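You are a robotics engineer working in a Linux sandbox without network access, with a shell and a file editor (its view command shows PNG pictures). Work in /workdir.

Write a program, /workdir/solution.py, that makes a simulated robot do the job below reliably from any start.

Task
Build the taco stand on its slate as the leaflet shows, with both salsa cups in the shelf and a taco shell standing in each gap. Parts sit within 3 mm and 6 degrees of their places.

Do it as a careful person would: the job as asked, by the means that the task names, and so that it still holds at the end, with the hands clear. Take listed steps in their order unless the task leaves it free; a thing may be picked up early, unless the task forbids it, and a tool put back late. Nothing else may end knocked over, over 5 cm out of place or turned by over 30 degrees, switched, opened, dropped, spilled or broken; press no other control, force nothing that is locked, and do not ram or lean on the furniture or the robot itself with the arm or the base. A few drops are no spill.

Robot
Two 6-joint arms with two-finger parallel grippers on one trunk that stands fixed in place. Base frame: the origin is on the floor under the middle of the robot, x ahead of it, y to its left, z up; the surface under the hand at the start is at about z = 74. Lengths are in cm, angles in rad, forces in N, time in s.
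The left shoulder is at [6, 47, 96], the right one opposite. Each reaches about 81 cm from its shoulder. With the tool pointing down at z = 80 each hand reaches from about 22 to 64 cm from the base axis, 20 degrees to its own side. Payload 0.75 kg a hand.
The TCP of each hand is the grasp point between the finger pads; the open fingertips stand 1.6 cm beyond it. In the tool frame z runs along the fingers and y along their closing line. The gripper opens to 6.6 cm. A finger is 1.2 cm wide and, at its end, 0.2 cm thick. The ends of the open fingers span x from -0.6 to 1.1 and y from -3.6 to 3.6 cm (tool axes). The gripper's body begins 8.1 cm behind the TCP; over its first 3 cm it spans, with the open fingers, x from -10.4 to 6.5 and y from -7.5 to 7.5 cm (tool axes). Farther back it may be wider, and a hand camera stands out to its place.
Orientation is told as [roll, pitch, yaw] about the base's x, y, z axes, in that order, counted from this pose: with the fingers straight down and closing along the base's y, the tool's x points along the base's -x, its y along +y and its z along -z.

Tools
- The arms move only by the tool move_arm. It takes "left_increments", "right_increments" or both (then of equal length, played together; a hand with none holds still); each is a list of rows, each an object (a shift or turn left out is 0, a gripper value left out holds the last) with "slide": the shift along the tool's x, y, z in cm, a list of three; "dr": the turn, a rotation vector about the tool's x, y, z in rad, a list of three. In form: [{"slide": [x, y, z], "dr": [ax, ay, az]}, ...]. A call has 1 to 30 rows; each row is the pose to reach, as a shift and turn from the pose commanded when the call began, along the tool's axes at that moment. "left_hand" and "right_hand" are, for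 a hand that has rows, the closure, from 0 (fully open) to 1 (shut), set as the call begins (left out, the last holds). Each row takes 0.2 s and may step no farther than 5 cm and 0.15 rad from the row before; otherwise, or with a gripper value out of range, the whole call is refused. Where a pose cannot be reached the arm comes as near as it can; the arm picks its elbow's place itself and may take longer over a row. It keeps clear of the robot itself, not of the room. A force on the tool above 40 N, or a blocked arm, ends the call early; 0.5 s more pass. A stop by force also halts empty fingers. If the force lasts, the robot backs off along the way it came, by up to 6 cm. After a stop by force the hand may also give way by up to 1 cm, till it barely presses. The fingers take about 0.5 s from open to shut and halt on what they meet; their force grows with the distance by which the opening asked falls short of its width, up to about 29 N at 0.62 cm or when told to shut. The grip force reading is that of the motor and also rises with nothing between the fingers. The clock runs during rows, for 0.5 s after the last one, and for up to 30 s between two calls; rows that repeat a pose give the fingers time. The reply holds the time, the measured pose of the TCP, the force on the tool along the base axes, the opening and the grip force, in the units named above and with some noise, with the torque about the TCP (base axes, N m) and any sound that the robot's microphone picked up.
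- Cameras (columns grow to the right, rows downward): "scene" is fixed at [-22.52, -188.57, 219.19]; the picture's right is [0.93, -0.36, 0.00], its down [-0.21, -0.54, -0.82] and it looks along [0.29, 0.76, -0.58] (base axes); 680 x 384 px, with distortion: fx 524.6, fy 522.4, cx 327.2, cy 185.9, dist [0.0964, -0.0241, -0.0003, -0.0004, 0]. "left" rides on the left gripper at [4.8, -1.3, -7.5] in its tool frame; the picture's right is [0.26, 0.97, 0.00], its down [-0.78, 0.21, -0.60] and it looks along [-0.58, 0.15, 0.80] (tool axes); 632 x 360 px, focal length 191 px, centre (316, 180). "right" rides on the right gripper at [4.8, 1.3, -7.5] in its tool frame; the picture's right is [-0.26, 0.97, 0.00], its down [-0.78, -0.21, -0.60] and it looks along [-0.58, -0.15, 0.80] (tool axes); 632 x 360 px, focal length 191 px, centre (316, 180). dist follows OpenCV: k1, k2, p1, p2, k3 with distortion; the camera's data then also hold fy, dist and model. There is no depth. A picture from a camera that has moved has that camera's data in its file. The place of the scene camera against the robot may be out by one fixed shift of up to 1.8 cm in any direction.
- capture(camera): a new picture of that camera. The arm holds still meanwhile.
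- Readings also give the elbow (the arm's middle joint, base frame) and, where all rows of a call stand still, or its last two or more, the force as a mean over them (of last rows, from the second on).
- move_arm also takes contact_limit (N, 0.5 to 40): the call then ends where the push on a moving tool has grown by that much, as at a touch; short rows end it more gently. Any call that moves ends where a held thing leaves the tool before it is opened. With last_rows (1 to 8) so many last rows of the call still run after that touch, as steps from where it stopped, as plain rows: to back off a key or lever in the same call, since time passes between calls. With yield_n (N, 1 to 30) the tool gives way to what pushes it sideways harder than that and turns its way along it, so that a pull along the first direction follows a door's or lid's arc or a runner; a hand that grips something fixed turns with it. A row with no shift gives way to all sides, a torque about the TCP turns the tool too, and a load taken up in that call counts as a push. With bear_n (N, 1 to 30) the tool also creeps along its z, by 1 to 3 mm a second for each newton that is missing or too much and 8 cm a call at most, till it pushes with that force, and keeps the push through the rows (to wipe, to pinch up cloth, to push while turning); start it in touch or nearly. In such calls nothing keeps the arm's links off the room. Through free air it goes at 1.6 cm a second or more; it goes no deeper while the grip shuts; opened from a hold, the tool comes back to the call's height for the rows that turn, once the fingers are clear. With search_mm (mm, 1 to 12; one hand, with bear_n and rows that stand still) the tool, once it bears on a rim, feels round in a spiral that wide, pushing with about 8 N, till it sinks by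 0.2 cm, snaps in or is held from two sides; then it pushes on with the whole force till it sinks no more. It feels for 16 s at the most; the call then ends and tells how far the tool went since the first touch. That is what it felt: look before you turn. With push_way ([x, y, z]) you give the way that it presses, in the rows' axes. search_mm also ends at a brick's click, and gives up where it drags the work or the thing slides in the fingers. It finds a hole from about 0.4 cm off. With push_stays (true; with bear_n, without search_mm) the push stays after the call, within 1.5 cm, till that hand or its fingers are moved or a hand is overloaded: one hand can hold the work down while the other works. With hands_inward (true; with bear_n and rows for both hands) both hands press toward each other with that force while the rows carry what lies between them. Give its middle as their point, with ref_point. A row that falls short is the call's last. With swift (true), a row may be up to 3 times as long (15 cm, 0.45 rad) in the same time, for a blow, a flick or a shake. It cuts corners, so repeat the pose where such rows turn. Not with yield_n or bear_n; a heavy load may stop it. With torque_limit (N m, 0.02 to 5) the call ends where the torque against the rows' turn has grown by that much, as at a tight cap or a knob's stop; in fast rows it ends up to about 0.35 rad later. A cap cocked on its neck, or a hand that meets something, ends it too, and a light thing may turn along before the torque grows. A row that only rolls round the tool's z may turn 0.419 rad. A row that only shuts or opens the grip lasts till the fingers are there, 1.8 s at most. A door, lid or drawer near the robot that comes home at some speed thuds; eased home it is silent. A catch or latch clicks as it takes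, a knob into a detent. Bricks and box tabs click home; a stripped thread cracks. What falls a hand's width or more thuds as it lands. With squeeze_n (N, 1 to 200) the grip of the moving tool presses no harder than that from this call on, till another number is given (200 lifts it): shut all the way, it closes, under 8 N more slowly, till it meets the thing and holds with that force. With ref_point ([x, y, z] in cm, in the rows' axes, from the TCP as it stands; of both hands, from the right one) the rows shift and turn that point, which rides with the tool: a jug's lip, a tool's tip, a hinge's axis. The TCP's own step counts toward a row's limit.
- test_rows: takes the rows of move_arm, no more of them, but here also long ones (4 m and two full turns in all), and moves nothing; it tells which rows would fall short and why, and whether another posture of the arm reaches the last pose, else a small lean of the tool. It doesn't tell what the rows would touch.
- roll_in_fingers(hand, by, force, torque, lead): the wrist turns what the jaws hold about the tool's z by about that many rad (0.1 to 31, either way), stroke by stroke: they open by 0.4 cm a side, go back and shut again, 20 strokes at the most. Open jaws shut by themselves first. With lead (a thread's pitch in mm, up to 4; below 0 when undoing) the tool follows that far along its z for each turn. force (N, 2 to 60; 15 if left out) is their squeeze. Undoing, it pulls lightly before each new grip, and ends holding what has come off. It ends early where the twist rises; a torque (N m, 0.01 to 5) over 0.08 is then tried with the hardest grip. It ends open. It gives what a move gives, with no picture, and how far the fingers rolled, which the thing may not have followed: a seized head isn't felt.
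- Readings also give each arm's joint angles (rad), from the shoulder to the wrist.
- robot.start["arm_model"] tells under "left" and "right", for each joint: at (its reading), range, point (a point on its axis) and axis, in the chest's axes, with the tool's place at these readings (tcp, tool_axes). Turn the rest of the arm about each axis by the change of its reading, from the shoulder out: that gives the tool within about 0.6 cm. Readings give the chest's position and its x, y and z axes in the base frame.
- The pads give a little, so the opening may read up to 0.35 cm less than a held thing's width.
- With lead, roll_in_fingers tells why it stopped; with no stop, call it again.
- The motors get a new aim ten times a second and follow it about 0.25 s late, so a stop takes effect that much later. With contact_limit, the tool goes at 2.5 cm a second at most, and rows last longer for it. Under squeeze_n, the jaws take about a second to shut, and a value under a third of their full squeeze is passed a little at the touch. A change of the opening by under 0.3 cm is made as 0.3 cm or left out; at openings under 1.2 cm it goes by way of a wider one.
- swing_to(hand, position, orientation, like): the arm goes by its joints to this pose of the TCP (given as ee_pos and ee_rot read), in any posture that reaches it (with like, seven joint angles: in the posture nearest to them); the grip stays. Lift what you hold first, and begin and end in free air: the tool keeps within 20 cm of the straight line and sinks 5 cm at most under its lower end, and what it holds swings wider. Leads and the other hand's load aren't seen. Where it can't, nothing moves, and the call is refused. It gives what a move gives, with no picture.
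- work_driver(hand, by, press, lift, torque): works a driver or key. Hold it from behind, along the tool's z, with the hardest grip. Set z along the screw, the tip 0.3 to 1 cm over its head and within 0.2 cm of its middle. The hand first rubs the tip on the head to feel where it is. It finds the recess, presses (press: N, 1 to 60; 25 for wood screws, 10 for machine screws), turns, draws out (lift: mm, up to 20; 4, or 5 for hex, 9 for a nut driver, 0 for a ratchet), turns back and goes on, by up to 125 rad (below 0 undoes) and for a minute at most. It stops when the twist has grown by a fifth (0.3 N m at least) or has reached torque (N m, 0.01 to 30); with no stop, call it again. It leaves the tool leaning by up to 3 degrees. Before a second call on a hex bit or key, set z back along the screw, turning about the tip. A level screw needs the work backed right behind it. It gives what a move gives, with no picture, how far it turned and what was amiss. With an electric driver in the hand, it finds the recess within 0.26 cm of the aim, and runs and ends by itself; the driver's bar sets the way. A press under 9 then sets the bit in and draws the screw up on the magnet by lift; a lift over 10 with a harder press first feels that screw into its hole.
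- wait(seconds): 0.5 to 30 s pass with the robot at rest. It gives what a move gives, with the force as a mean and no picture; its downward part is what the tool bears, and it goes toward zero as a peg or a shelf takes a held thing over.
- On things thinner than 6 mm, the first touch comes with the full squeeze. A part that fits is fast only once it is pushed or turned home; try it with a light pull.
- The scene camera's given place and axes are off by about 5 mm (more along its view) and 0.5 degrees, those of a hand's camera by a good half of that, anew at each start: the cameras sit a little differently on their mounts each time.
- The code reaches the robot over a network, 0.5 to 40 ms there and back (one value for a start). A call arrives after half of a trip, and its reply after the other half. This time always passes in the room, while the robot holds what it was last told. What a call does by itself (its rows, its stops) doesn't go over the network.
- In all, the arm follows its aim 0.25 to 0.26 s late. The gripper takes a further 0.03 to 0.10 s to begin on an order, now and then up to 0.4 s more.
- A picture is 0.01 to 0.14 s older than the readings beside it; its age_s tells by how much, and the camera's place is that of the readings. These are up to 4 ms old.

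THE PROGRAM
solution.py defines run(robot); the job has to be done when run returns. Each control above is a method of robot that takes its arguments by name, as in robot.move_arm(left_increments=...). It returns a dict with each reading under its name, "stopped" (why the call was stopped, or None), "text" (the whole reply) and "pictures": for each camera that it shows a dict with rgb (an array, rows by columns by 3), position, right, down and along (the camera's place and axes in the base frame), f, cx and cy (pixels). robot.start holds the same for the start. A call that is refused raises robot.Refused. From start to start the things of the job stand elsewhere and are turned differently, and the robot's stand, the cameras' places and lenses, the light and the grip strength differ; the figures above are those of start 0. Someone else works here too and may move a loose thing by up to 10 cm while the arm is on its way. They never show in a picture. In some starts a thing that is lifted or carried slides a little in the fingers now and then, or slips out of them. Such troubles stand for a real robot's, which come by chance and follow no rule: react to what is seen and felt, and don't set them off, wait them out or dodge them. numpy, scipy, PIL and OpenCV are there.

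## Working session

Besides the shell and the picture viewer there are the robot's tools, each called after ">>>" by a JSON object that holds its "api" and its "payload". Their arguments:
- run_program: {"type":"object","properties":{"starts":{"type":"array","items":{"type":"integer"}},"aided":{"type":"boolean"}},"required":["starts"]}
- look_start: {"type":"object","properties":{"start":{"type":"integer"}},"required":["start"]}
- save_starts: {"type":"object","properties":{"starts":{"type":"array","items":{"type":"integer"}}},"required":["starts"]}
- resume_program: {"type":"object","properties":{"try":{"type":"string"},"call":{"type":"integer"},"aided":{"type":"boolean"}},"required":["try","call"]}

Start 0 reads:
time_s: 0.0
left_ee_pos: [34.75, 6.48, 98.55]
left_ee_rot: [0.01, 0.007, 0.0]
left_wrist_force: [-1.2, -0.8, -0.3]
left_ft_torque: [-0.03, 0.02, -0.04]
left_gripper_width: 6.6
left_gripper_force: 0.1
left_joint angles: [0.953, 0.515, 0.0, 1.079, 0.0, 1.562, 0.951]
left_elbow: [17.6, 30.69, 119.21]
right_ee_pos: [34.27, -24.03, 107.53]
right_ee_rot: [-0.007, 0.007, 0.0]
right_wrist_force: [0.3, -0.5, -0.1]
right_ft_torque: [-0.04, 0.01, 0.02]
right_gripper_width: 6.6
right_gripper_force: 0.1
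right_joint angles: [0.682, 0.024, 0.0, 1.491, 0.0, 1.637, 0.681]
right_elbow: [11.21, -42.81, 125.81]
chest position: [0.0, -0.01, 96.01]
chest axes: [[1.0, -0.0002, 0.0], [0.0002, 1.0, 0.0], [0.0, 0.0, 1.0]]
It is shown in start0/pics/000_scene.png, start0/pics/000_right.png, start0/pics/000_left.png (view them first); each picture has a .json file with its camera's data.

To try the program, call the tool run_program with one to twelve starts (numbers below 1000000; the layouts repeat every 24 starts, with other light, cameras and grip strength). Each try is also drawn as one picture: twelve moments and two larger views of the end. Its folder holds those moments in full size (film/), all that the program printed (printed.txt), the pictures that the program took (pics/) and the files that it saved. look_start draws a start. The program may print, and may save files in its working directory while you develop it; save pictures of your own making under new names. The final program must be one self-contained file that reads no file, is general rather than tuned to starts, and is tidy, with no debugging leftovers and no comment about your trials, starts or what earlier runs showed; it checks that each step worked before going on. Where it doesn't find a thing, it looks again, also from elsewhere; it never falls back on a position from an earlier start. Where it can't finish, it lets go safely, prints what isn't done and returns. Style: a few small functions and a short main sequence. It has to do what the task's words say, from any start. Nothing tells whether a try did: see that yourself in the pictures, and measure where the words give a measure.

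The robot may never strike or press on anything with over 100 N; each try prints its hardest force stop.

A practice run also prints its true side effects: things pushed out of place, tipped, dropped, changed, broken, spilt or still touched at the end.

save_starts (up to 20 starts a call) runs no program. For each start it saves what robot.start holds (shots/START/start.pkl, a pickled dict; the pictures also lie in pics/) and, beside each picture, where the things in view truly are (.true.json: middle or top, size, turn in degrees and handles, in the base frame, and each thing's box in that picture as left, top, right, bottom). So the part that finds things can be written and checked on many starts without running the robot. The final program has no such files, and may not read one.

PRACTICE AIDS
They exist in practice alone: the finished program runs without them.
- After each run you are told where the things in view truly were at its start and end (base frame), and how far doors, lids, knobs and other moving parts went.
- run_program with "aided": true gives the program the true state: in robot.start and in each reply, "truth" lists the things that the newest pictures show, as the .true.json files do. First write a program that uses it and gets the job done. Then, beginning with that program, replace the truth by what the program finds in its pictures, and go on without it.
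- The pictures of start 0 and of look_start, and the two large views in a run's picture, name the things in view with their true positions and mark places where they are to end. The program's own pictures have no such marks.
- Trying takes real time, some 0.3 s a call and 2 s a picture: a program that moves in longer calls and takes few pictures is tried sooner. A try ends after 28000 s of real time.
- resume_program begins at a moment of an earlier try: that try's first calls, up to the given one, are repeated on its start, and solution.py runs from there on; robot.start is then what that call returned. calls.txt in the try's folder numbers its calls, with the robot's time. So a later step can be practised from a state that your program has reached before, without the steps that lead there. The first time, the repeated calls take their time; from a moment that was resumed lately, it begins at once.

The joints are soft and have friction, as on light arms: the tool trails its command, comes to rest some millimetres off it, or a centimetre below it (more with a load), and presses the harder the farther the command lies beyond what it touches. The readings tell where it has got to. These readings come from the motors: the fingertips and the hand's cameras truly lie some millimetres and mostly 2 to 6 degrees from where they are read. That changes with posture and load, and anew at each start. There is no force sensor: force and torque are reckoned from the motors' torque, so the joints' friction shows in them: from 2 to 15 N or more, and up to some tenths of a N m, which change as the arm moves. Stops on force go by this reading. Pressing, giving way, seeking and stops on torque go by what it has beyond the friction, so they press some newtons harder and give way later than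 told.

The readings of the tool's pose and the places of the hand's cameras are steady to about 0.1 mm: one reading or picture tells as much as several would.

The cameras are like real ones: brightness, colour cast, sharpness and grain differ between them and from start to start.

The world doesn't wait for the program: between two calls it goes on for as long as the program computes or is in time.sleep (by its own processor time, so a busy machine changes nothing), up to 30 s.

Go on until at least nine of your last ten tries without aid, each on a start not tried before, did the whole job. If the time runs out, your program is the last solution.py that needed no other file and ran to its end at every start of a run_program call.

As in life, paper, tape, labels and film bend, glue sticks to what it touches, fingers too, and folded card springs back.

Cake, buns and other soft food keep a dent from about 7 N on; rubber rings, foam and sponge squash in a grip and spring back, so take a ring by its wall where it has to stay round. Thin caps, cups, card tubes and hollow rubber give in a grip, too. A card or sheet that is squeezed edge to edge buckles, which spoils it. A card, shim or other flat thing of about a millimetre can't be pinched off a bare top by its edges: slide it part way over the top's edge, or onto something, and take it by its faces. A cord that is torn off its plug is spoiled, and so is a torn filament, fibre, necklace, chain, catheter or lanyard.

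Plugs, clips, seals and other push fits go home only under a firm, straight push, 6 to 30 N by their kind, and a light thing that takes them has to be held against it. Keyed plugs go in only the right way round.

```bash
cd /workdir; ls -laR . | head -50; cat start0/pics/*.json; nproc; free -g; python3 -c "import numpy, scipy, cv2, PIL; print(numpy.__version__, scipy.__version__, cv2.__version__, PIL.__version__)"; python3 --version
```

```text
.:
total 16
drwxr-xr-x  4 agent agent 4096 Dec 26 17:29 .
drwxr-xr-x 22 root  root  4096 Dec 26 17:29 ..
drwxr-xr-x  2 agent agent 4096 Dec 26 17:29 pics
drwxr-xr-x  3 agent agent 4096 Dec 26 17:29 start0

./pics:
total 8
drwxr-xr-x 2 agent agent 4096 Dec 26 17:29 .
drwxr-xr-x 4 agent agent 4096 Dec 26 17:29 ..

./start0:
total 12
drwxr-xr-x 3 agent agent 4096 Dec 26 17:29 .
drwxr-xr-x 4 agent agent 4096 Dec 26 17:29 ..
drwxr-xr-x 2 agent agent 4096 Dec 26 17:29 pics

./start0/pics:
total 1060
drwxr-xr-x 2 agent agent   4096 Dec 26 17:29 .
drwxr-xr-x 3 agent agent   4096 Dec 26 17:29 ..
-rw-r--r-- 1 agent agent    195 Jan  1  1970 000_left.json
-rw-r--r-- 1 agent agent 362496 Jan  1  1970 000_left.png
-rw-r--r-- 1 agent agent    197 Jan  1  1970 000_right.json
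-rw-r--r-- 1 agent agent 306501 Jan  1  1970 000_right.png
-rw-r--r-- 1 agent agent    279 Jan  1  1970 000_scene.json
-rw-r--r-- 1 agent agent 391509 Jan  1  1970 000_scene.png
{"position": [29.93, 5.12, 105.96], "right": [-0.2551, 0.9669, 0.0118], "down": [0.7795, 0.1984, 0.5941], "along": [0.5721, 0.1608, -0.8042], "f": 191.2, "cx": 316.0, "cy": 180.0, "age_s": 0.045}{"position": [29.48, -22.6, 114.94], "right": [0.2556, 0.9668, -0.0078], "down": [0.7795, -0.2014, 0.5931], "along": [0.5718, -0.1577, -0.8051], "f": 191.2, "cx": 316.0, "cy": 180.0, "age_s": 0.02}{"position": [-22.52, -188.57, 219.19], "right": [0.9339, -0.3574, 0.0], "down": [-0.2058, -0.5378, -0.8175], "along": [0.2922, 0.7635, -0.5759], "f": 524.6, "cx": 327.2, "cy": 185.9, "fy": 522.4, "dist": [0.0964, -0.0241, -0.0003, -0.0004, 0], "model": "radial", "age_s": 0.062}2
               total        used        free      shared  buff/cache   available
Mem:               3           0           3           0           0           3
Swap:              0           0           0
2.3.5 1.16.1 4.12.0 12.3.0
Python 3.13.15
```

View /workdir/start0/pics/000_scene.png

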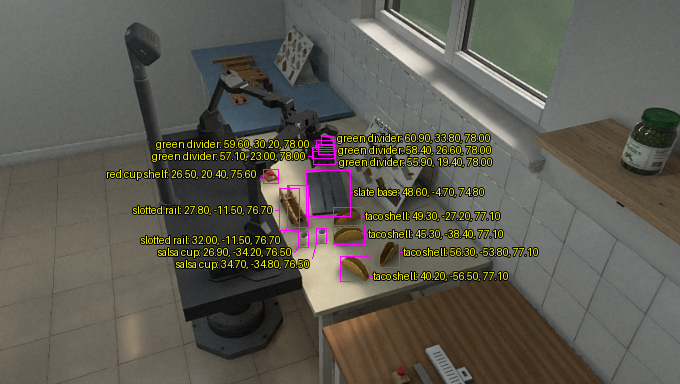

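View /workdir/start0/pics/000_right.png

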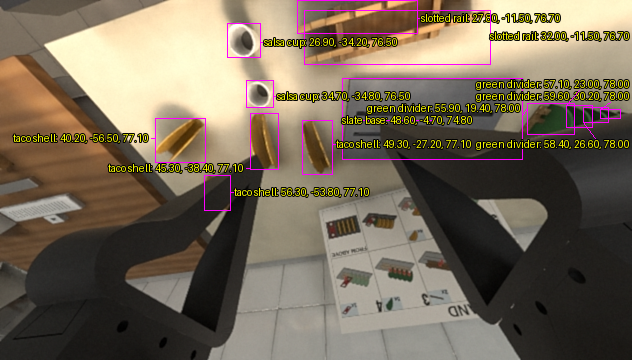

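View /workdir/start0/pics/000_left.png

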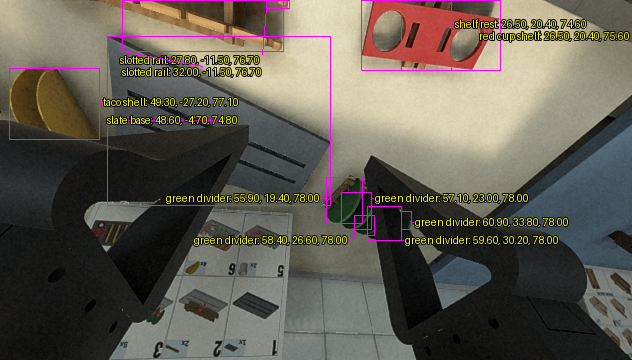

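>>> {"api": "save_starts", "payload": {"starts": [0,1,2,3,4,5,6,7,8,9,10,11]}}

```text
shots/0: start.pkl, pics/000_scene.true.json, pics/000_right.true.json, pics/000_left.true.json
shots/1: start.pkl, pics/000_scene.true.json, pics/000_right.true.json, pics/000_left.true.json
shots/2: start.pkl, pics/000_scene.true.json, pics/000_right.true.json, pics/000_left.true.json
shots/3: start.pkl, pics/000_scene.true.json, pics/000_right.true.json, pics/000_left.true.json
shots/4: start.pkl, pics/000_scene.true.json, pics/000_right.true.json, pics/000_left.true.json
shots/5: start.pkl, pics/000_scene.true.json, pics/000_right.true.json, pics/000_left.true.json
shots/6: start.pkl, pics/000_scene.true.json, pics/000_right.true.json, pics/000_left.true.json
shots/7: start.pkl, pics/000_scene.true.json, pics/000_right.true.json, pics/000_left.true.json
shots/8: start.pkl, pics/000_scene.true.json, pics/000_right.true.json, pics/000_left.true.json
shots/9: start.pkl, pics/000_scene.true.json, pics/000_right.true.json, pics/000_left.true.json
shots/10: start.pkl, pics/000_scene.true.json, pics/000_right.true.json, pics/000_left.true.json
shots/11: start.pkl, pics/000_scene.true.json, pics/000_right.true.json, pics/000_left.true.json
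```

>>> {"api": "look_start", "payload": {"start": 1}}

```text
time_s: 0.0
left_ee_pos: [35.63, 21.98, 104.78]
left_ee_rot: [0.007, 0.009, 0.0]
left_wrist_force: [-0.7, -0.3, -0.2]
left_ft_torque: [0.0, 0.02, -0.01]
left_gripper_width: 6.6
left_gripper_force: 0.0
left_joint angles: [0.702, 0.103, 0.0, 1.484, 0.0, 1.567, 0.7]
left_elbow: [12.89, 41.2, 125.19]
right_ee_pos: [33.32, -11.9, 100.77]
right_ee_rot: [-0.009, 0.005, 0.002]
right_wrist_force: [-0.5, -0.2, -0.3]
right_ft_torque: [-0.01, -0.01, -0.01]
right_gripper_width: 6.6
right_gripper_force: 0.1
right_joint angles: [0.909, 0.307, 0.0, 1.332, 0.0, 1.513, 0.906]
right_elbow: [15.1, -35.39, 122.81]
chest position: [0.0, -0.02, 96.0]
chest axes: [[1.0, -0.0002, 0.0], [0.0002, 1.0, 0.0], [0.0, 0.0, 1.0]]
pictures: runs/002_start1/pics/000_scene.png, runs/002_start1/pics/000_right.png, runs/002_start1/pics/000_left.png
```

```bash
cd /workdir; ls -R shots/0; cat shots/0/pics/000_scene.true.json; echo; cat shots/0/pics/000_left.true.json; python3 -c "
import pickle
s=pickle.load(open('shots/0/start.pkl','rb'))
for k,v in s.items():
    if k=='pictures':
        for c,p in v.items(): print(c,{a:(b if a!='rgb' else b.shape) for a,b in p.items()})
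    else: print(k,':',v)
"
```

```text
shots/0:
pics
start.pkl

shots/0/pics:
000_left.json
000_left.png
000_left.true.json
000_right.json
000_right.png
000_right.true.json
000_scene.json
000_scene.png
000_scene.true.json
{"time_s": 0.0, "things": [{"name": "slate base", "centre": [48.6, -4.7, 74.8], "size": [32.0, 17.0, 1.6], "yaw": 76.0, "tilt": 0, "foot_top_z": [74.0, 75.6], "box": [306, 170, 350, 216]}, {"name": "slotted rail", "centre": [27.8, -11.5, 76.7], "size": [28.0, 0.8, 4.2], "yaw": -91.0, "tilt": 0, "foot_top_z": [74.6, 78.8], "box": [279, 188, 299, 230]}, {"name": "slotted rail", "centre": [32.0, -11.5, 76.7], "size": [28.0, 0.8, 4.2], "yaw": -91.0, "tilt": 0, "foot_top_z": [74.6, 78.8], "box": [287, 185, 308, 227]}, {"name": "green divider", "centre": [60.9, 33.8, 78.0], "size": [11.2, 0.6, 6.8], "yaw": -19.0, "tilt": 0, "foot_top_z": [74.6, 81.4], "box": [321, 136, 333, 145]}, {"name": "green divider", "centre": [59.6, 30.2, 78.0], "size": [11.2, 0.6, 6.8], "yaw": -19.0, "tilt": 0, "foot_top_z": [74.6, 81.4], "box": [316, 140, 333, 149]}, {"name": "green divider", "centre": [58.4, 26.6, 78.0], "size": [11.2, 0.6, 6.8], "yaw": -19.0, "tilt": 0, "foot_top_z": [74.6, 81.4], "box": [318, 144, 334, 154]}, {"name": "green divider", "centre": [57.1, 23.0, 78.0], "size": [11.2, 0.6, 6.8], "yaw": -19.0, "tilt": 0, "foot_top_z": [74.6, 81.4], "box": [312, 147, 334, 158]}, {"name": "green divider", "centre": [55.9, 19.4, 78.0], "size": [11.2, 0.6, 6.8], "yaw": -19.0, "tilt": 0, "foot_top_z": [74.6, 81.4], "box": [313, 151, 335, 164]}, {"name": "red cup shelf", "centre": [26.5, 20.4, 75.6], "size": [5.6, 16.0, 0.8], "yaw": 9.0, "tilt": 0, "foot_top_z": [75.2, 76.0], "box": [263, 169, 278, 183]}, {"name": "salsa cup", "centre": [26.9, -34.2, 76.5], "size": [4.2, 4.2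, 5.0], "yaw": -31.0, "tilt": 0, "foot_top_z": [74.0, 79.0], "box": [298, 231, 308, 247]}, {"name": "salsa cup", "centre": [34.7, -34.8, 76.5], "size": [4.2, 4.2, 5.0], "yaw": -85.0, "tilt": 0, "foot_top_z": [74.0, 79.0], "box": [316, 228, 326, 243]}, {"name": "taco shell", "centre": [49.3, -27.2, 77.1], "size": [3.4, 12.7, 6.2], "yaw": -82.0, "tilt": 0, "foot_top_z": [74.0, 80.1], "box": [333, 207, 361, 227]}, {"name": "taco shell", "centre": [56.3, -53.8, 77.1], "size": [3.4, 12.7, 6.2], "yaw": -54.0, "tilt": 0, "foot_top_z": [74.0, 80.1], "box": [379, 241, 399, 267]}, {"name": "taco shell", "centre": [45.3, -38.4, 77.1], "size": [3.4, 12.7, 6.2], "yaw": 83.0, "tilt": 0, "foot_top_z": [74.0, 80.1], "box": [333, 225, 364, 244]}, {"name": "taco shell", "centre": [40.2, -56.5, 77.1], "size": [3.4, 12.7, 6.2], "yaw": 24.0, "tilt": 0, "foot_top_z": [74.0, 80.1], "box": [340, 256, 369, 281]}, {"name": "shelf rest", "centre": [26.5, 20.4, 74.6], "size": [3.2, 7.2, 1.2], "yaw": -81.0, "tilt": 0, "foot_top_z": [74.0, 75.2]}]}
{"time_s": 0.0, "things": [{"name": "slate base", "centre": [48.6, -4.7, 74.8], "size": [32.0, 17.0, 1.6], "yaw": 76.0, "tilt": 0, "foot_top_z": [74.0, 75.6], "box": [107, 36, 330, 205]}, {"name": "slotted rail", "centre": [27.8, -11.5, 76.7], "size": [28.0, 0.8, 4.2], "yaw": -91.0, "tilt": 0, "foot_top_z": [74.6, 78.8], "box": [266, 0, 289, 8]}, {"name": "slotted rail", "centre": [32.0, -11.5, 76.7], "size": [28.0, 0.8, 4.2], "yaw": -91.0, "tilt": 0, "foot_top_z": [74.6, 78.8], "box": [122, 0, 283, 51]}, {"name": "green divider", "centre": [60.9, 33.8, 78.0], "size": [11.2, 0.6, 6.8], "yaw": -19.0, "tilt": 0, "foot_top_z": [74.6, 81.4], "box": [401, 211, 411, 229]}, {"name": "green divider", "centre": [59.6, 30.2, 78.0], "size": [11.2, 0.6, 6.8], "yaw": -19.0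, "tilt": 0, "foot_top_z": [74.6, 81.4], "box": [367, 206, 401, 240]}, {"name": "green divider", "centre": [58.4, 26.6, 78.0], "size": [11.2, 0.6, 6.8], "yaw": -19.0, "tilt": 0, "foot_top_z": [74.6, 81.4], "box": [354, 215, 374, 235]}, {"name": "green divider", "centre": [57.1, 23.0, 78.0], "size": [11.2, 0.6, 6.8], "yaw": -19.0, "tilt": 0, "foot_top_z": [74.6, 81.4], "box": [341, 192, 371, 229]}, {"name": "green divider", "centre": [55.9, 19.4, 78.0], "size": [11.2, 0.6, 6.8], "yaw": -19.0, "tilt": 0, "foot_top_z": [74.6, 81.4], "box": [326, 177, 362, 223]}, {"name": "red cup shelf", "centre": [26.5, 20.4, 75.6], "size": [5.6, 16.0, 0.8], "yaw": 9.0, "tilt": 0, "foot_top_z": [75.2, 76.0], "box": [361, 0, 500, 70]}, {"name": "salsa cup", "centre": [26.9, -34.2, 76.5], "size": [4.2, 4.2, 5.0], "yaw": -31.0, "tilt": 0, "foot_top_z": [74.0, 79.0]}, {"name": "salsa cup", "centre": [34.7, -34.8, 76.5], "size": [4.2, 4.2, 5.0], "yaw": -85.0, "tilt": 0, "foot_top_z": [74.0, 79.0]}, {"name": "taco shell", "centre": [49.3, -27.2, 77.1], "size": [3.4, 12.7, 6.2], "yaw": -82.0, "tilt": 0, "foot_top_z": [74.0, 80.1], "box": [9, 68, 99, 139]}, {"name": "taco shell", "centre": [56.3, -53.8, 77.1], "size": [3.4, 12.7, 6.2], "yaw": -54.0, "tilt": 0, "foot_top_z": [74.0, 80.1]}, {"name": "taco shell", "centre": [45.3, -38.4, 77.1], "size": [3.4, 12.7, 6.2], "yaw": 83.0, "tilt": 0, "foot_top_z": [74.0, 80.1]}, {"name": "taco shell", "centre": [40.2, -56.5, 77.1], "size": [3.4, 12.7, 6.2], "yaw": 24.0, "tilt": 0, "foot_top_z": [74.0, 80.1]}, {"name": "shelf rest", "centre": [26.5, 20.4, 74.6], "size": [3.2, 7.2, 1.2], "yaw": -81.0, "tilt": 0, "foot_top_z": [74.0, 75.2], "box": [401, 0, 451, 70]}]}stopped : None
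text : time_s: 0.0
left_ee_pos: [34.75, 6.48, 98.55]
left_ee_rot: [0.01, 0.007, 0.0]
left_wrist_force: [-1.2, -0.8, -0.3]
left_ft_torque: [-0.03, 0.02, -0.04]
left_gripper_width: 6.6
left_gripper_force: 0.1
left_joint angles: [0.953, 0.515, 0.0, 1.079, 0.0, 1.562, 0.951]
left_elbow: [17.6, 30.69, 119.21]
right_ee_pos: [34.27, -24.03, 107.53]
right_ee_rot: [-0.007, 0.007, 0.0]
right_wrist_force: [0.3, -0.5, -0.1]
right_ft_torque: [-0.04, 0.01, 0.02]
right_gripper_width: 6.6
right_gripper_force: 0.1
right_joint angles: [0.682, 0.024, 0.0, 1.491, 0.0, 1.637, 0.681]
right_elbow: [11.21, -42.81, 125.81]
chest position: [0.0, -0.01, 96.01]
chest axes: [[1.0, -0.0002, 0.0], [0.0002, 1.0, 0.0], [0.0, 0.0, 1.0]]
time_s : 0.0
left_ee_pos : [34.75, 6.48, 98.55]
left_ee_rot : [0.01, 0.007, 0.0]
left_wrist_force : [-1.2, -0.8, -0.3]
left_ft_torque : [-0.03, 0.02, -0.04]
left_gripper_width : 6.6
left_gripper_force : 0.1
left_joint angles : [0.953, 0.515, 0.0, 1.079, 0.0, 1.562, 0.951]
left_elbow : [17.6, 30.69, 119.21]
right_ee_pos : [34.27, -24.03, 107.53]
right_ee_rot : [-0.007, 0.007, 0.0]
right_wrist_force : [0.3, -0.5, -0.1]
right_ft_torque : [-0.04, 0.01, 0.02]
right_gripper_width : 6.6
right_gripper_force : 0.1
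right_joint angles : [0.682, 0.024, 0.0, 1.491, 0.0, 1.637, 0.681]
right_elbow : [11.21, -42.81, 125.81]
chest position : [0.0, -0.01, 96.01]
chest axes : [[1.0, -0.0002, 0.0], [0.0002, 1.0, 0.0], [0.0, 0.0, 1.0]]
scene {'position': array([ -22.52, -188.57,  219.19]), 'right': array([ 0.9339, -0.3574,  0.    ]), 'down': array([-0.2058, -0.5378, -0.8175]), 'along': array([ 0.2922,  0.7635, -0.5759]), 'f': 524.6, 'cx': 327.2, 'cy': 185.9, 'fy': 522.4, 'dist': array([ 0.0964, -0.0241, -0.0003, -0.0004,  0.    ]), 'model': 'radial', 'age_s': 0.062, 'rgb': (384, 680, 3)}
right {'position': array([ 29.48, -22.6 , 114.94]), 'right': array([ 0.2556,  0.9668, -0.0078]), 'down': array([ 0.7795, -0.2014,  0.5931]), 'along': array([ 0.5718, -0.1577, -0.8051]), 'f': 191.2, 'cx': 316.0, 'cy': 180.0, 'age_s': 0.02, 'rgb': (360, 632, 3)}
left {'position': array([ 29.93,   5.12, 105.96]), 'right': array([-0.2551,  0.9669,  0.0118]), 'down': array([0.7795, 0.1984, 0.5941]), 'along': array([ 0.5721,  0.1608, -0.8042]), 'f': 191.2, 'cx': 316.0, 'cy': 180.0, 'age_s': 0.045, 'rgb': (360, 632, 3)}
arm_model : {'left': {'at': [0.95312, 0.51435, 0.0, 1.07861, 0.0007, 1.5612, 0.95173], 'range': [[-3.05433, 3.05433], [-1.81514, 1.22173], [0.0, 0.0], [0.03491, 3.10669], [-3.05433, 3.05433], [-1.8326, 2.19911], [-3.05433, 3.05433]], 'point': [[6.0, 47.0, -4.81], [6.0, 47.0, 0.0], [6.0, 47.0, 0.0], [17.55, 30.74, 23.19], [29.13, 14.44, 22.74], [34.92, 6.29, 22.52], [34.84, 6.39, 12.05]], 'axis': [[0.0, 0.0, -1.0], [0.8153, 0.5791, 0.0], [0.0, 0.0, 0.0], [0.8153, 0.5791, 0.0], [-0.5789, 0.8151, 0.0222], [0.8153, 0.5791, -0.0006], [0.0078, -0.01, 0.9999]], 'slides': [False, False, False, False, False, False, False], 'tcp': [34.77, 6.49, 2.55], 'tool_axes': [[-1.0, 0.0007, 0.0071], [0.0007, 1.0, 0.01],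 [-0.007, 0.01, -0.9999]]}, 'right': {'at': [0.68225, 0.02478, 0.0, 1.49086, -0.00035, 1.63677, 0.6812], 'range': [[-3.05433, 3.05433], [-1.81514, 1.22173], [0.0, 0.0], [0.03491, 3.10669], [-3.05433, 3.05433], [-1.8326, 2.19911], [-3.05433, 3.05433]], 'point': [[6.0, -47.0, -4.8], [6.0, -47.0, 0.0], [6.0, -47.0, 0.0], [11.2, -42.78, 29.84], [26.7, -30.19, 30.95], [34.45, -23.89, 31.5], [34.36, -23.97, 21.02]], 'axis': [[0.0, 0.0, 1.0], [-0.6305, 0.7762, 0.0], [0.0, 0.0, 0.0], [-0.6305, 0.7762, 0.0], [0.775, 0.6296, 0.0552], [-0.6305, 0.7762, -0.0004], [-0.0081, -0.0071, -0.9999]], 'slides': [False, False, False, False, False, False, False], 'tcp': [34.29, -24.03, 11.53], 'tool_axes': [[-1.0, -0.0002, 0.0073], [-0.0003, 1.0, -0.0071], [-0.0073, -0.0071, -0.9999]]}}
```

View /workdir/runs/002_start1/pics/000_scene.png

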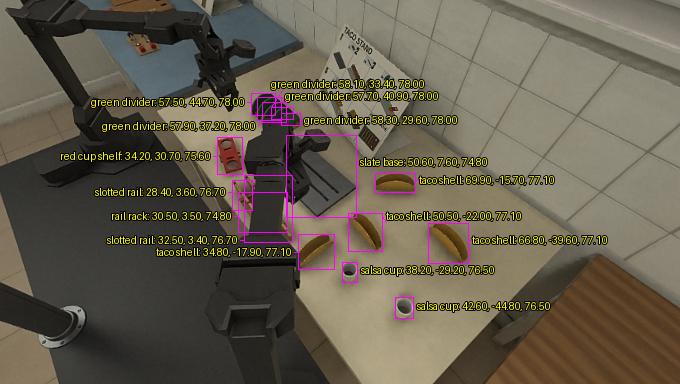

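>>> {"api": "save_starts", "payload": {"starts": [12,13,14,15,16,17,18,19,20,21,22,23]}}

```text
shots/12: start.pkl, pics/000_scene.true.json, pics/000_right.true.json, pics/000_left.true.json
shots/13: start.pkl, pics/000_scene.true.json, pics/000_right.true.json, pics/000_left.true.json
shots/14: start.pkl, pics/000_scene.true.json, pics/000_right.true.json, pics/000_left.true.json
shots/15: start.pkl, pics/000_scene.true.json, pics/000_right.true.json, pics/000_left.true.json
shots/16: start.pkl, pics/000_scene.true.json, pics/000_right.true.json, pics/000_left.true.json
shots/17: start.pkl, pics/000_scene.true.json, pics/000_right.true.json, pics/000_left.true.json
shots/18: start.pkl, pics/000_scene.true.json, pics/000_right.true.json, pics/000_left.true.json
shots/19: start.pkl, pics/000_scene.true.json, pics/000_right.true.json, pics/000_left.true.json
shots/20: start.pkl, pics/000_scene.true.json, pics/000_right.true.json, pics/000_left.true.json
shots/21: start.pkl, pics/000_scene.true.json, pics/000_right.true.json, pics/000_left.true.json
shots/22: start.pkl, pics/000_scene.true.json, pics/000_right.true.json, pics/000_left.true.json
shots/23: start.pkl, pics/000_scene.true.json, pics/000_right.true.json, pics/000_left.true.json
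```

```bash
cd /workdir; mkdir -p tmp; cat > mont.py <<'E'
import sys, cv2, numpy as np
def mont(files, out, cols=3, scale=1.0):
    ims=[cv2.imread(f) if isinstance(f,str) else f for f in files]
    ims=[cv2.resize(i,None,fx=scale,fy=scale,interpolation=cv2.INTER_CUBIC if scale>1 else cv2.INTER_AREA) for i in ims]
    h=max(i.shape[0] for i in ims); w=max(i.shape[1] for i in ims)
    rows=(len(ims)+cols-1)//cols
    M=np.zeros((rows*h,cols*w,3),np.uint8)
    for k,i in enumerate(ims):
        M[(k//cols)*h:(k//cols)*h+i.shape[0],(k%cols)*w:(k%cols)*w+i.shape[1]]=i
    cv2.imwrite(out,M)
if __name__=='__main__':
    mont(sys.argv[4:],sys.argv[1],int(sys.argv[2]),float(sys.argv[3]))
E
python3 mont.py tmp/m1.png 3 1 $(for i in 0 1 2 3 4 5 6 7 8 9 10 11; do echo shots/$i/pics/000_scene.png; done)
```

```text
(no output)
```

View /workdir/tmp/m1.png

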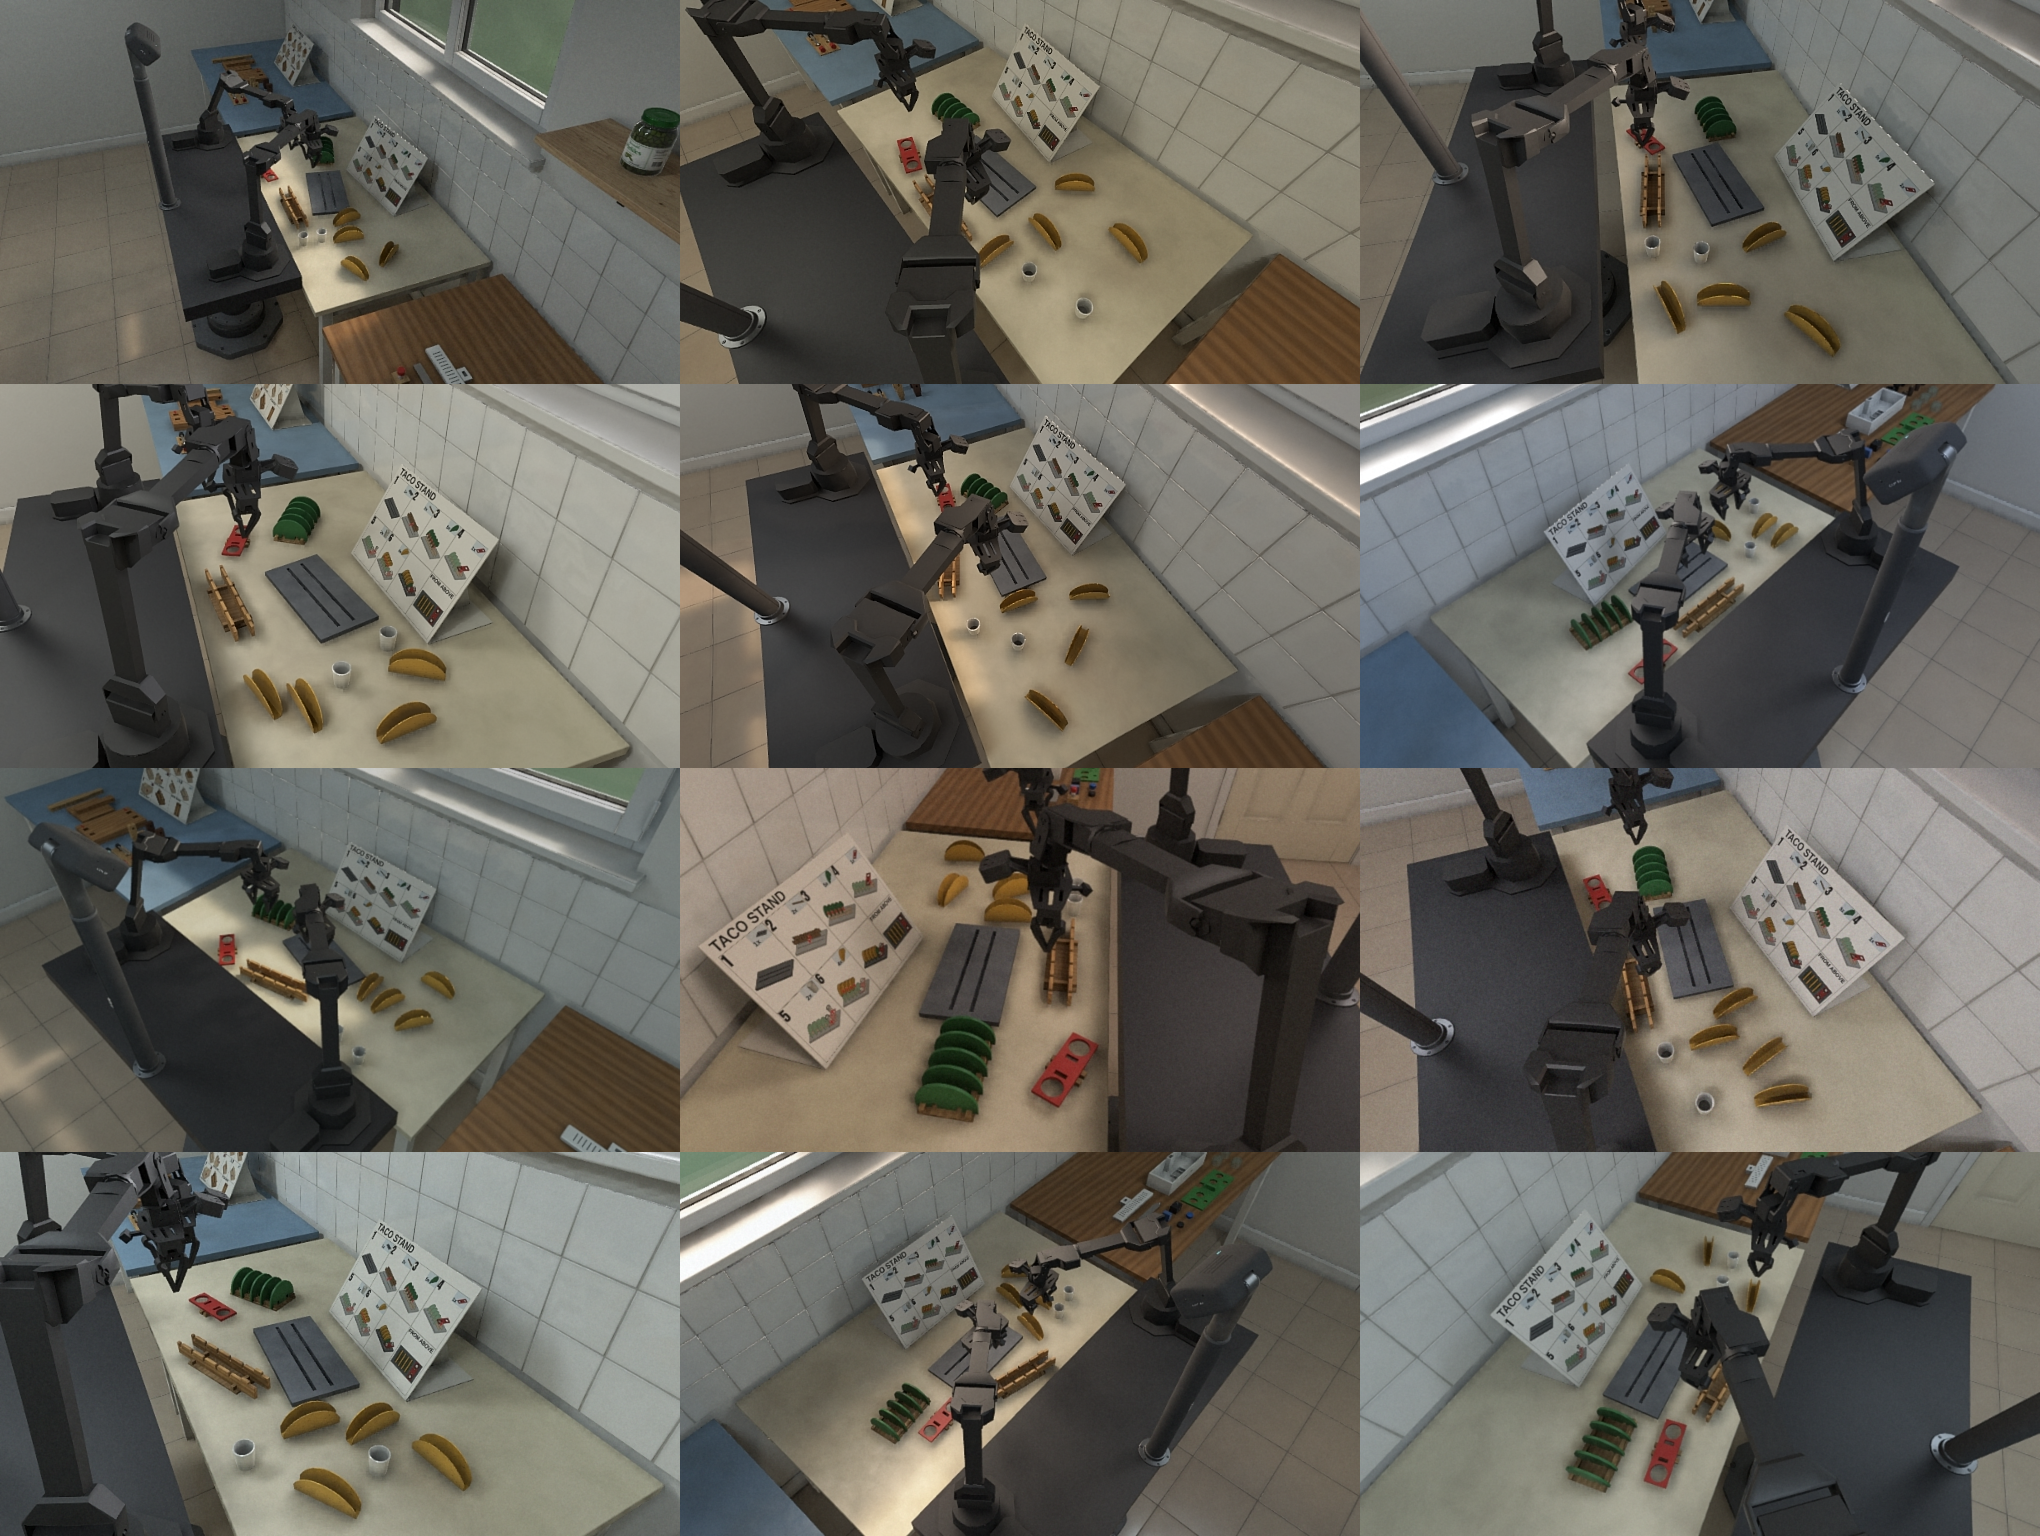

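```bash
cd /workdir; cat > truth.py <<'E'
import json,glob,pickle,numpy as np
def truth(i):
    T={}
    for f in glob.glob(f'shots/{i}/pics/*.true.json'):
        for t in json.load(open(f))['things']:
            T[(t['name'],tuple(t['centre']))]=t
    return list(T.values())
E
python3 -c "
from truth import *
for i in range(24):
    T=truth(i)
    s=pickle.load(open(f'shots/{i}/start.pkl','rb'))
    print('---',i, s['chest position'], s['arm_model']['left']['point'][1], s['arm_model']['right']['point'][1], round(s['pictures']['left']['f']), round(s['pictures']['right']['f']))
    from collections import defaultdict
    D=defaultdict(list)
    for t in T: D[t['name']].append(t)
    for n,l in D.items():
        if n=='green divider': l=sorted(l,key=lambda t:t['centre'][1]); l=[l[0],l[-1]]
        if n=='shelf rest': continue
        print('  ',n[:12],' | '.join('%.0f,%.0f y%d'%(t['centre'][0],t['centre'][1],t['yaw']) for t in l), l[0]['size'] if i<2 else '', l[0]['foot_top_z'] if (i<2 or n=='slate base') else '')
"
```

```text
--- 0 [0.0, -0.01, 96.01] [6.0, 47.0, 0.0] [6.0, -47.0, 0.0] 191 191
   slate base 49,-5 y76 [32.0, 17.0, 1.6] [74.0, 75.6]
   slotted rail 28,-12 y-91 | 32,-12 y-91 [28.0, 0.8, 4.2] [74.6, 78.8]
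   green divide 56,19 y-19 | 61,34 y-19 [11.2, 0.6, 6.8] [74.6, 81.4]
   red cup shel 26,20 y9 [5.6, 16.0, 0.8] [75.2, 76.0]
   salsa cup 27,-34 y-31 | 35,-35 y-85 [4.2, 4.2, 5.0] [74.0, 79.0]
   taco shell 49,-27 y-82 | 56,-54 y-54 | 45,-38 y83 | 40,-56 y24 [3.4, 12.7, 6.2] [74.0, 80.1]
--- 1 [0.0, -0.02, 96.0] [6.0, 47.0, 0.0] [6.0, -47.0, 0.0] 191 191
   slate base 51,8 y-87 [32.0, 17.0, 1.6] [74.0, 75.6]
   slotted rail 28,4 y-93 | 32,3 y-93 [28.0, 0.8, 4.2] [74.6, 78.8]
   green divide 58,30 y3 | 58,45 y3 [11.2, 0.6, 6.8] [74.6, 81.4]
   red cup shel 34,31 y-17 [5.6, 16.0, 0.8] [75.2, 76.0]
   salsa cup 43,-45 y-81 | 38,-29 y167 [4.2, 4.2, 5.0] [74.0, 79.0]
   taco shell 70,-16 y48 | 35,-18 y91 | 50,-22 y177 | 67,-40 y174 [3.4, 12.7, 6.2] [74.0, 80.1]
   rail rack 30,4 y-3 [7.4, 18.0, 1.7] [74.0, 75.7]
--- 2 [0.0, -0.0, 96.01] [6.0, 47.0, 0.0] [6.0, -47.0, 0.0] 191 191
   slate base 54,-8 y-79  [74.0, 75.6]
   slotted rail 32,-9 y-98 | 36,-9 y-98  
   green divide 62,14 y4 | 61,29 y4  
   red cup shel 35,16 y27  
   salsa cup 31,-31 y-108 | 43,-35 y102  
   taco shell 33,-47 y-163 | 62,-33 y-74 | 46,-48 y80 | 63,-58 y-147  
   rail rack 34,-9 y-8  
--- 3 [0.02, -0.01, 96.0] [6.0, 47.0, 0.0] [6.0, -47.0, 0.0] 191 191
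   slate base 51,-6 y-79  [74.0, 75.6]
   slotted rail 25,-2 y-85 | 29,-2 y-85  
   green divide 52,23 y-34 | 60,36 y-34  
   red cup shel 36,26 y-26  
   salsa cup 46,-37 y-31 | 60,-30 y-89  
   taco shell 36,-41 y-172 | 28,-35 y16 | 63,-40 y57 | 54,-53 y-86  
   rail rack 27,-2 y5  
--- 4 [0.01, 0.01, 95.98] [6.0, 47.0, 0.0] [6.0, -47.0, 0.0] 191 191
   slate base 50,-4 y-91  [74.0, 75.6]
   slotted rail 28,1 y-111 | 32,-0 y-111  
   green divide 57,18 y21 | 52,32 y21  
   red cup shel 40,30 y-11  
   salsa cup 39,-37 y82 | 29,-27 y-46  
   taco shell 46,-25 y87 | 68,-32 y-112 | 38,-57 y-156 | 55,-45 y125  
   rail rack 30,0 y-21  
--- 5 [-0.0, -0.0, 96.01] [6.0, 47.0, 0.0] [6.0, -47.0, 0.0] 191 191
   slate base 45,-1 y-90  [74.0, 75.6]
   slotted rail 26,2 y-93 | 30,2 y-93  
   green divide 48,22 y-7 | 50,38 y-7  
   red cup shel 26,29 y3  
   salsa cup 48,-47 y92 | 34,-27 y10  
   taco shell 62,-45 y-174 | 50,-27 y103 | 30,-42 y175 | 38,-42 y180  
   rail rack 28,2 y-3  
--- 6 [0.0, -0.0, 95.99] [6.0, 47.0, 0.0] [6.0, -47.0, 0.0] 191 191
   slate base 50,1 y-104  [74.0, 75.6]
   slotted rail 28,4 y-75 | 32,5 y-75  
   green divide 57,25 y14 | 53,40 y14  
   red cup shel 28,30 y-37  
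   salsa cup 27,-38 y111 | 28,-27 y174  
   taco shell 52,-21 y-85 | 51,-30 y-105 | 69,-37 y180 | 50,-42 y-120  
   rail rack 30,4 y15  
--- 7 [0.01, -0.0, 96.0] [6.0, 47.0, 0.0] [6.0, -47.0, 0.0] 191 191
   slate base 50,-3 y-89  [74.0, 75.6]
   slotted rail 28,-9 y-87 | 32,-9 y-87  
   green divide 47,18 y0 | 47,33 y0  
   red cup shel 27,21 y-24  
   salsa cup 29,-31 y131 | 29,-39 y-92  
   taco shell 46,-24 y-83 | 63,-34 y162 | 65,-54 y-83 | 46,-37 y-60  
--- 8 [0.0, -0.01, 95.98] [6.0, 47.0, 0.0] [6.0, -47.0, 0.0] 191 191
   slate base 45,6 y-100  [74.0, 75.6]
   slotted rail 24,0 y-98 | 28,-0 y-98  
   green divide 42,29 y-11 | 45,44 y-11  
   red cup shel 26,35 y3  
   salsa cup 31,-36 y80 | 27,-22 y30  
   taco shell 49,-16 y96 | 39,-23 y-98 | 49,-32 y-78 | 48,-42 y75  
   rail rack 26,0 y-8  
--- 9 [-0.0, 0.0, 96.0] [6.0, 47.0, 0.0] [6.0, -47.0, 0.0] 191 191
   slate base 55,-5 y-95  [74.0, 75.6]
   slotted rail 34,-1 y-68 | 38,1 y-68  
   green divide 62,23 y28 | 55,36 y28  
   red cup shel 42,28 y18  
   salsa cup 30,-29 y-156 | 52,-43 y-91  
   taco shell 46,-27 y-96 | 58,-34 y-85 | 41,-44 y33 | 64,-48 y9  
   rail rack 36,0 y22  
--- 10 [0.0, 0.0, 95.99] [6.0, 47.0, 0.0] [6.0, -47.0, 0.0] 191 191
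   slate base 47,4 y-87  [74.0, 75.6]
   slotted rail 27,2 y-104 | 31,2 y-104  
   green divide 50,30 y9 | 48,45 y9  
   red cup shel 37,31 y5  
   salsa cup 39,-39 y-51 | 36,-29 y109  
   taco shell 40,-17 y-102 | 56,-24 y-95 | 47,-30 y-90 | 61,-35 y-46  
   rail rack 29,2 y-14  
--- 11 [0.02, -0.02, 95.99] [6.0, 47.0, 0.0] [6.0, -47.0, 0.0] 191 191
   slate base 52,1 y-90  [74.0, 75.6]
   slotted rail 30,-1 y-97 | 34,-2 y-97  
   green divide 54,22 y5 | 52,37 y5  
   red cup shel 38,24 y6  
   salsa cup 46,-46 y-31 | 45,-34 y7  
   taco shell 44,-22 y-96 | 63,-28 y-93 | 35,-35 y10 | 56,-49 y-162  
--- 12 [-0.01, 0.01, 96.01] [6.0, 47.0, 0.0] [6.0, -47.0, 0.0] 191 191
   slate base 54,-8 y-84  [74.0, 75.6]
   slotted rail 30,-3 y-82 | 34,-2 y-82  
   green divide 60,14 y7 | 58,29 y7  
   red cup shel 46,21 y-7  
   salsa cup 36,-27 y-125 | 40,-36 y99  
   taco shell 51,-30 y-80 | 52,-38 y-79 | 59,-52 y-164 | 37,-53 y-88  
   rail rack 32,-2 y8  
--- 13 [-0.01, 0.0, 96.02] [6.0, 47.0, 0.0] [6.0, -47.0, 0.0] 191 191
   slate base 51,-0 y81  [74.0, 75.6]
   slotted rail 24,1 y-87 | 28,1 y-87  
   green divide 54,25 y-23 | 60,39 y-23  
   red cup shel 36,30 y31  
   salsa cup 26,-35 y-173 | 25,-43 y-52  
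   taco shell 28,-25 y45 | 55,-31 y-98 | 42,-44 y99 | 54,-43 y-166  
--- 14 [-0.01, -0.02, 95.99] [6.0, 47.0, 0.0] [6.0, -47.0, 0.0] 191 191
   slate base 50,-9 y-94  [74.0, 75.6]
   slotted rail 28,-11 y-79 | 32,-10 y-79  
   green divide 48,16 y5 | 47,31 y5  
   red cup shel 27,18 y-13  
   salsa cup 25,-51 y-136 | 24,-35 y154  
   taco shell 54,-36 y-92 | 39,-38 y83 | 49,-56 y12 | 37,-52 y56  
   rail rack 30,-11 y11  
--- 15 [-0.02, 0.01, 96.01] [6.0, 47.0, 0.0] [6.0, -47.0, 0.0] 191 191
   slate base 45,-2 y-91  [74.0, 75.6]
   slotted rail 24,-1 y-96 | 28,-1 y-96  
   green divide 47,19 y-6 | 49,34 y-6  
   red cup shel 33,26 y20  
   salsa cup 36,-31 y65 | 27,-39 y-118  
   taco shell 45,-24 y-98 | 49,-36 y-107 | 27,-24 y152 | 60,-51 y-111  
   rail rack 26,-1 y-6  
--- 16 [-0.02, 0.0, 96.0] [6.0, 47.0, 0.0] [6.0, -47.0, 0.0] 191 191
   slate base 46,-9 y-84  [74.0, 75.6]
   slotted rail 26,-7 y-104 | 30,-8 y-104  
   green divide 51,15 y-1 | 51,30 y-1  
   red cup shel 31,17 y5  
   salsa cup 37,-51 y-109 | 56,-55 y5  
   taco shell 42,-29 y-95 | 62,-33 y-63 | 58,-45 y-81 | 31,-30 y177  
--- 17 [0.01, -0.01, 96.0] [6.0, 47.0, 0.0] [6.0, -47.0, 0.0] 191 191
   slate base 50,1 y-83  [74.0, 75.6]
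   slotted rail 25,1 y-93 | 29,0 y-93  
   green divide 56,25 y26 | 49,39 y26  
   red cup shel 33,28 y28  
   salsa cup 38,-27 y-73 | 29,-31 y-129  
   taco shell 54,-20 y-89 | 50,-29 y-90 | 31,-39 y74 | 61,-37 y116  
--- 18 [0.0, -0.01, 96.02] [6.0, 47.0, 0.0] [6.0, -47.0, 0.0] 191 191
   slate base 53,-6 y-89  [74.0, 75.6]
   slotted rail 27,-11 y-82 | 32,-10 y-82  
   green divide 55,16 y8 | 53,31 y8  
   red cup shel 34,15 y1  
   salsa cup 31,-34 y-178 | 36,-50 y-96  
   taco shell 47,-27 y-86 | 46,-33 y-88 | 41,-41 y-63 | 68,-40 y128  
--- 19 [0.01, -0.01, 95.99] [6.0, 47.0, 0.0] [6.0, -47.0, 0.0] 191 191
   slate base 56,-4 y105  [74.0, 75.6]
   slotted rail 34,-1 y-76 | 38,-0 y-76  
   green divide 57,18 y-7 | 59,33 y-7  
   red cup shel 40,23 y7  
   salsa cup 30,-20 y78 | 49,-38 y124  
   taco shell 48,-27 y-71 | 65,-31 y118 | 35,-35 y10 | 61,-49 y-49  
--- 20 [-0.02, 0.0, 96.01] [6.0, 47.0, 0.0] [6.0, -47.0, 0.0] 191 191
   slate base 51,-2 y-91  [74.0, 75.6]
   slotted rail 28,-1 y-84 | 33,-1 y-84  
   green divide 60,21 y2 | 60,36 y2  
   red cup shel 47,30 y14  
   salsa cup 38,-23 y-24 | 33,-31 y165  
   taco shell 64,-26 y75 | 32,-45 y-176 | 64,-38 y-51 | 49,-48 y52  
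   rail rack 31,-1 y6  
--- 21 [0.01, 0.01, 95.99] [6.0, 47.0, 0.0] [6.0, -47.0, 0.0] 191 191
   slate base 46,4 y84  [74.0, 75.6]
   slotted rail 25,7 y-94 | 30,7 y-94  
   green divide 48,28 y-7 | 50,43 y-7  
   red cup shel 35,36 y20  
   salsa cup 26,-16 y138 | 24,-23 y7  
   taco shell 43,-23 y130 | 46,-44 y138 | 67,-27 y58 | 28,-36 y-107  
   rail rack 28,7 y-4  
--- 22 [0.0, -0.01, 96.02] [6.0, 47.0, 0.0] [6.0, -47.0, 0.0] 191 191
   slate base 56,1 y-98  [74.0, 75.6]
   slotted rail 34,-1 y-80 | 38,-0 y-80  
   green divide 65,27 y17 | 60,42 y17  
   red cup shel 47,34 y4  
   salsa cup 42,-24 y-24 | 49,-21 y90  
   taco shell 61,-34 y-86 | 63,-27 y-87 | 46,-40 y-131 | 62,-49 y18  
   rail rack 36,-0 y10  
--- 23 [0.01, -0.0, 96.0] [6.0, 47.0, 0.0] [6.0, -47.0, 0.0] 191 191
   slate base 53,-15 y77  [74.0, 75.6]
   slotted rail 29,-11 y-73 | 33,-10 y-73  
   green divide 47,12 y-26 | 54,25 y-26  
   red cup shel 36,14 y-6  
   salsa cup 44,-37 y80 | 26,-37 y54  
   taco shell 30,-52 y-118 | 56,-38 y-102 | 51,-48 y-77 | 57,-64 y-52  
```

```bash
cd /workdir; cat > solution.py <<'E'
import numpy as np, cv2, pickle, time
from scipy.spatial.transform import Rotation as Rot
R0=np.diag([-1.,1.,-1.])
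def rpy(r): return Rot.from_euler('xyz',r).as_matrix()@R0
class Arm:
    def __init__(s,robot,side):
        s.robot=robot; s.side=side; s.last=robot.start
        s.p=np.array(robot.start[side+'_ee_pos'],float); s.R=rpy(robot.start[side+'_ee_rot'])
    def move(s,p,R=None,step=3.0,**kw):
        R=s.R if R is None else R
        p=np.array(p,float)
        d=s.R.T@(p-s.p); w=Rot.from_matrix(s.R.T@R).as_rotvec()
        n=int(max(1,np.ceil(np.linalg.norm(d)/step),np.ceil(np.linalg.norm(w)/0.12)))
        rows=[{'slide':list(d*(k+1)/n),'dr':list(w*(k+1)/n)} for k in range(n)]
        t=time.time()
        r=s.robot.move_arm(**{s.side+'_increments':rows},**kw)
        s.p,s.R=p,R; s.last=r
        print('move',s.side,np.round(p,2),'->',r[s.side+'_ee_pos'],r[s.side+'_ee_rot'],r['stopped'],list(r.get('pictures',{})),round(time.time()-t,2))
        return r
def run(robot):
    print([a for a in dir(robot) if not a.startswith('_')])
    T=robot.start['truth']
    print(T)
    L=Arm(robot,'left'); R=Arm(robot,'right')
    r=R.move([34,-35,105])
    print(r['text']); print(r.keys())
    log=[]
    def cap(a):
        t=time.time()
        r=robot.capture(camera=a.side); log.append(r); print(r['text'],time.time()-t); return r
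    # leaflet: upside-down camera, close up
    L.move([52,8,100],rpy([0,-0.5,0])); cap(L)
    L.move([60,8,97],rpy([0,-0.5,0])); cap(L)
    L.move([60,-2,97],rpy([0,-0.5,-0.3])); cap(L)
    L.move([60,18,97],rpy([0,-0.5,0.0])); cap(L)
    L.move([60,18,90],rpy([0,-0.5,0.0])); cap(L)
    L.move([60,6,90],rpy([0,-0.5,0.0])); cap(L)
    L.move([60,-4,90],rpy([0,-0.5,-0.3])); cap(L)
    L.move([50,8,95],rpy([0,0,0])); cap(L)
    L.move([46,8,85],rpy([0,0,0])); cap(L)
    L.move([46,8,95],rpy([0,0,0]))
    L.move([28,4,95],rpy([0,0,0])); cap(L)
    L.move([26,4,85],rpy([0,0,0])); cap(L)
    L.move([26,14,85],rpy([0,0,0])); cap(L)
    L.move([32,31,88],rpy([0,0,0])); cap(L)
    L.move([32,31,81],rpy([0,0,0])); cap(L)
    L.move([45,31,92],rpy([0,0,0])); cap(L)
    L.move([58,20,90],rpy([0,0,1.57])); cap(L)
    L.move([58,24,84],rpy([0,0,1.57])); cap(L)
    R.move([40,-28,88]); cap(R)
    R.move([38,-29,84]); cap(R)
    pickle.dump(log,open('log.pkl','wb'))
E
```

```text
(no output)
```

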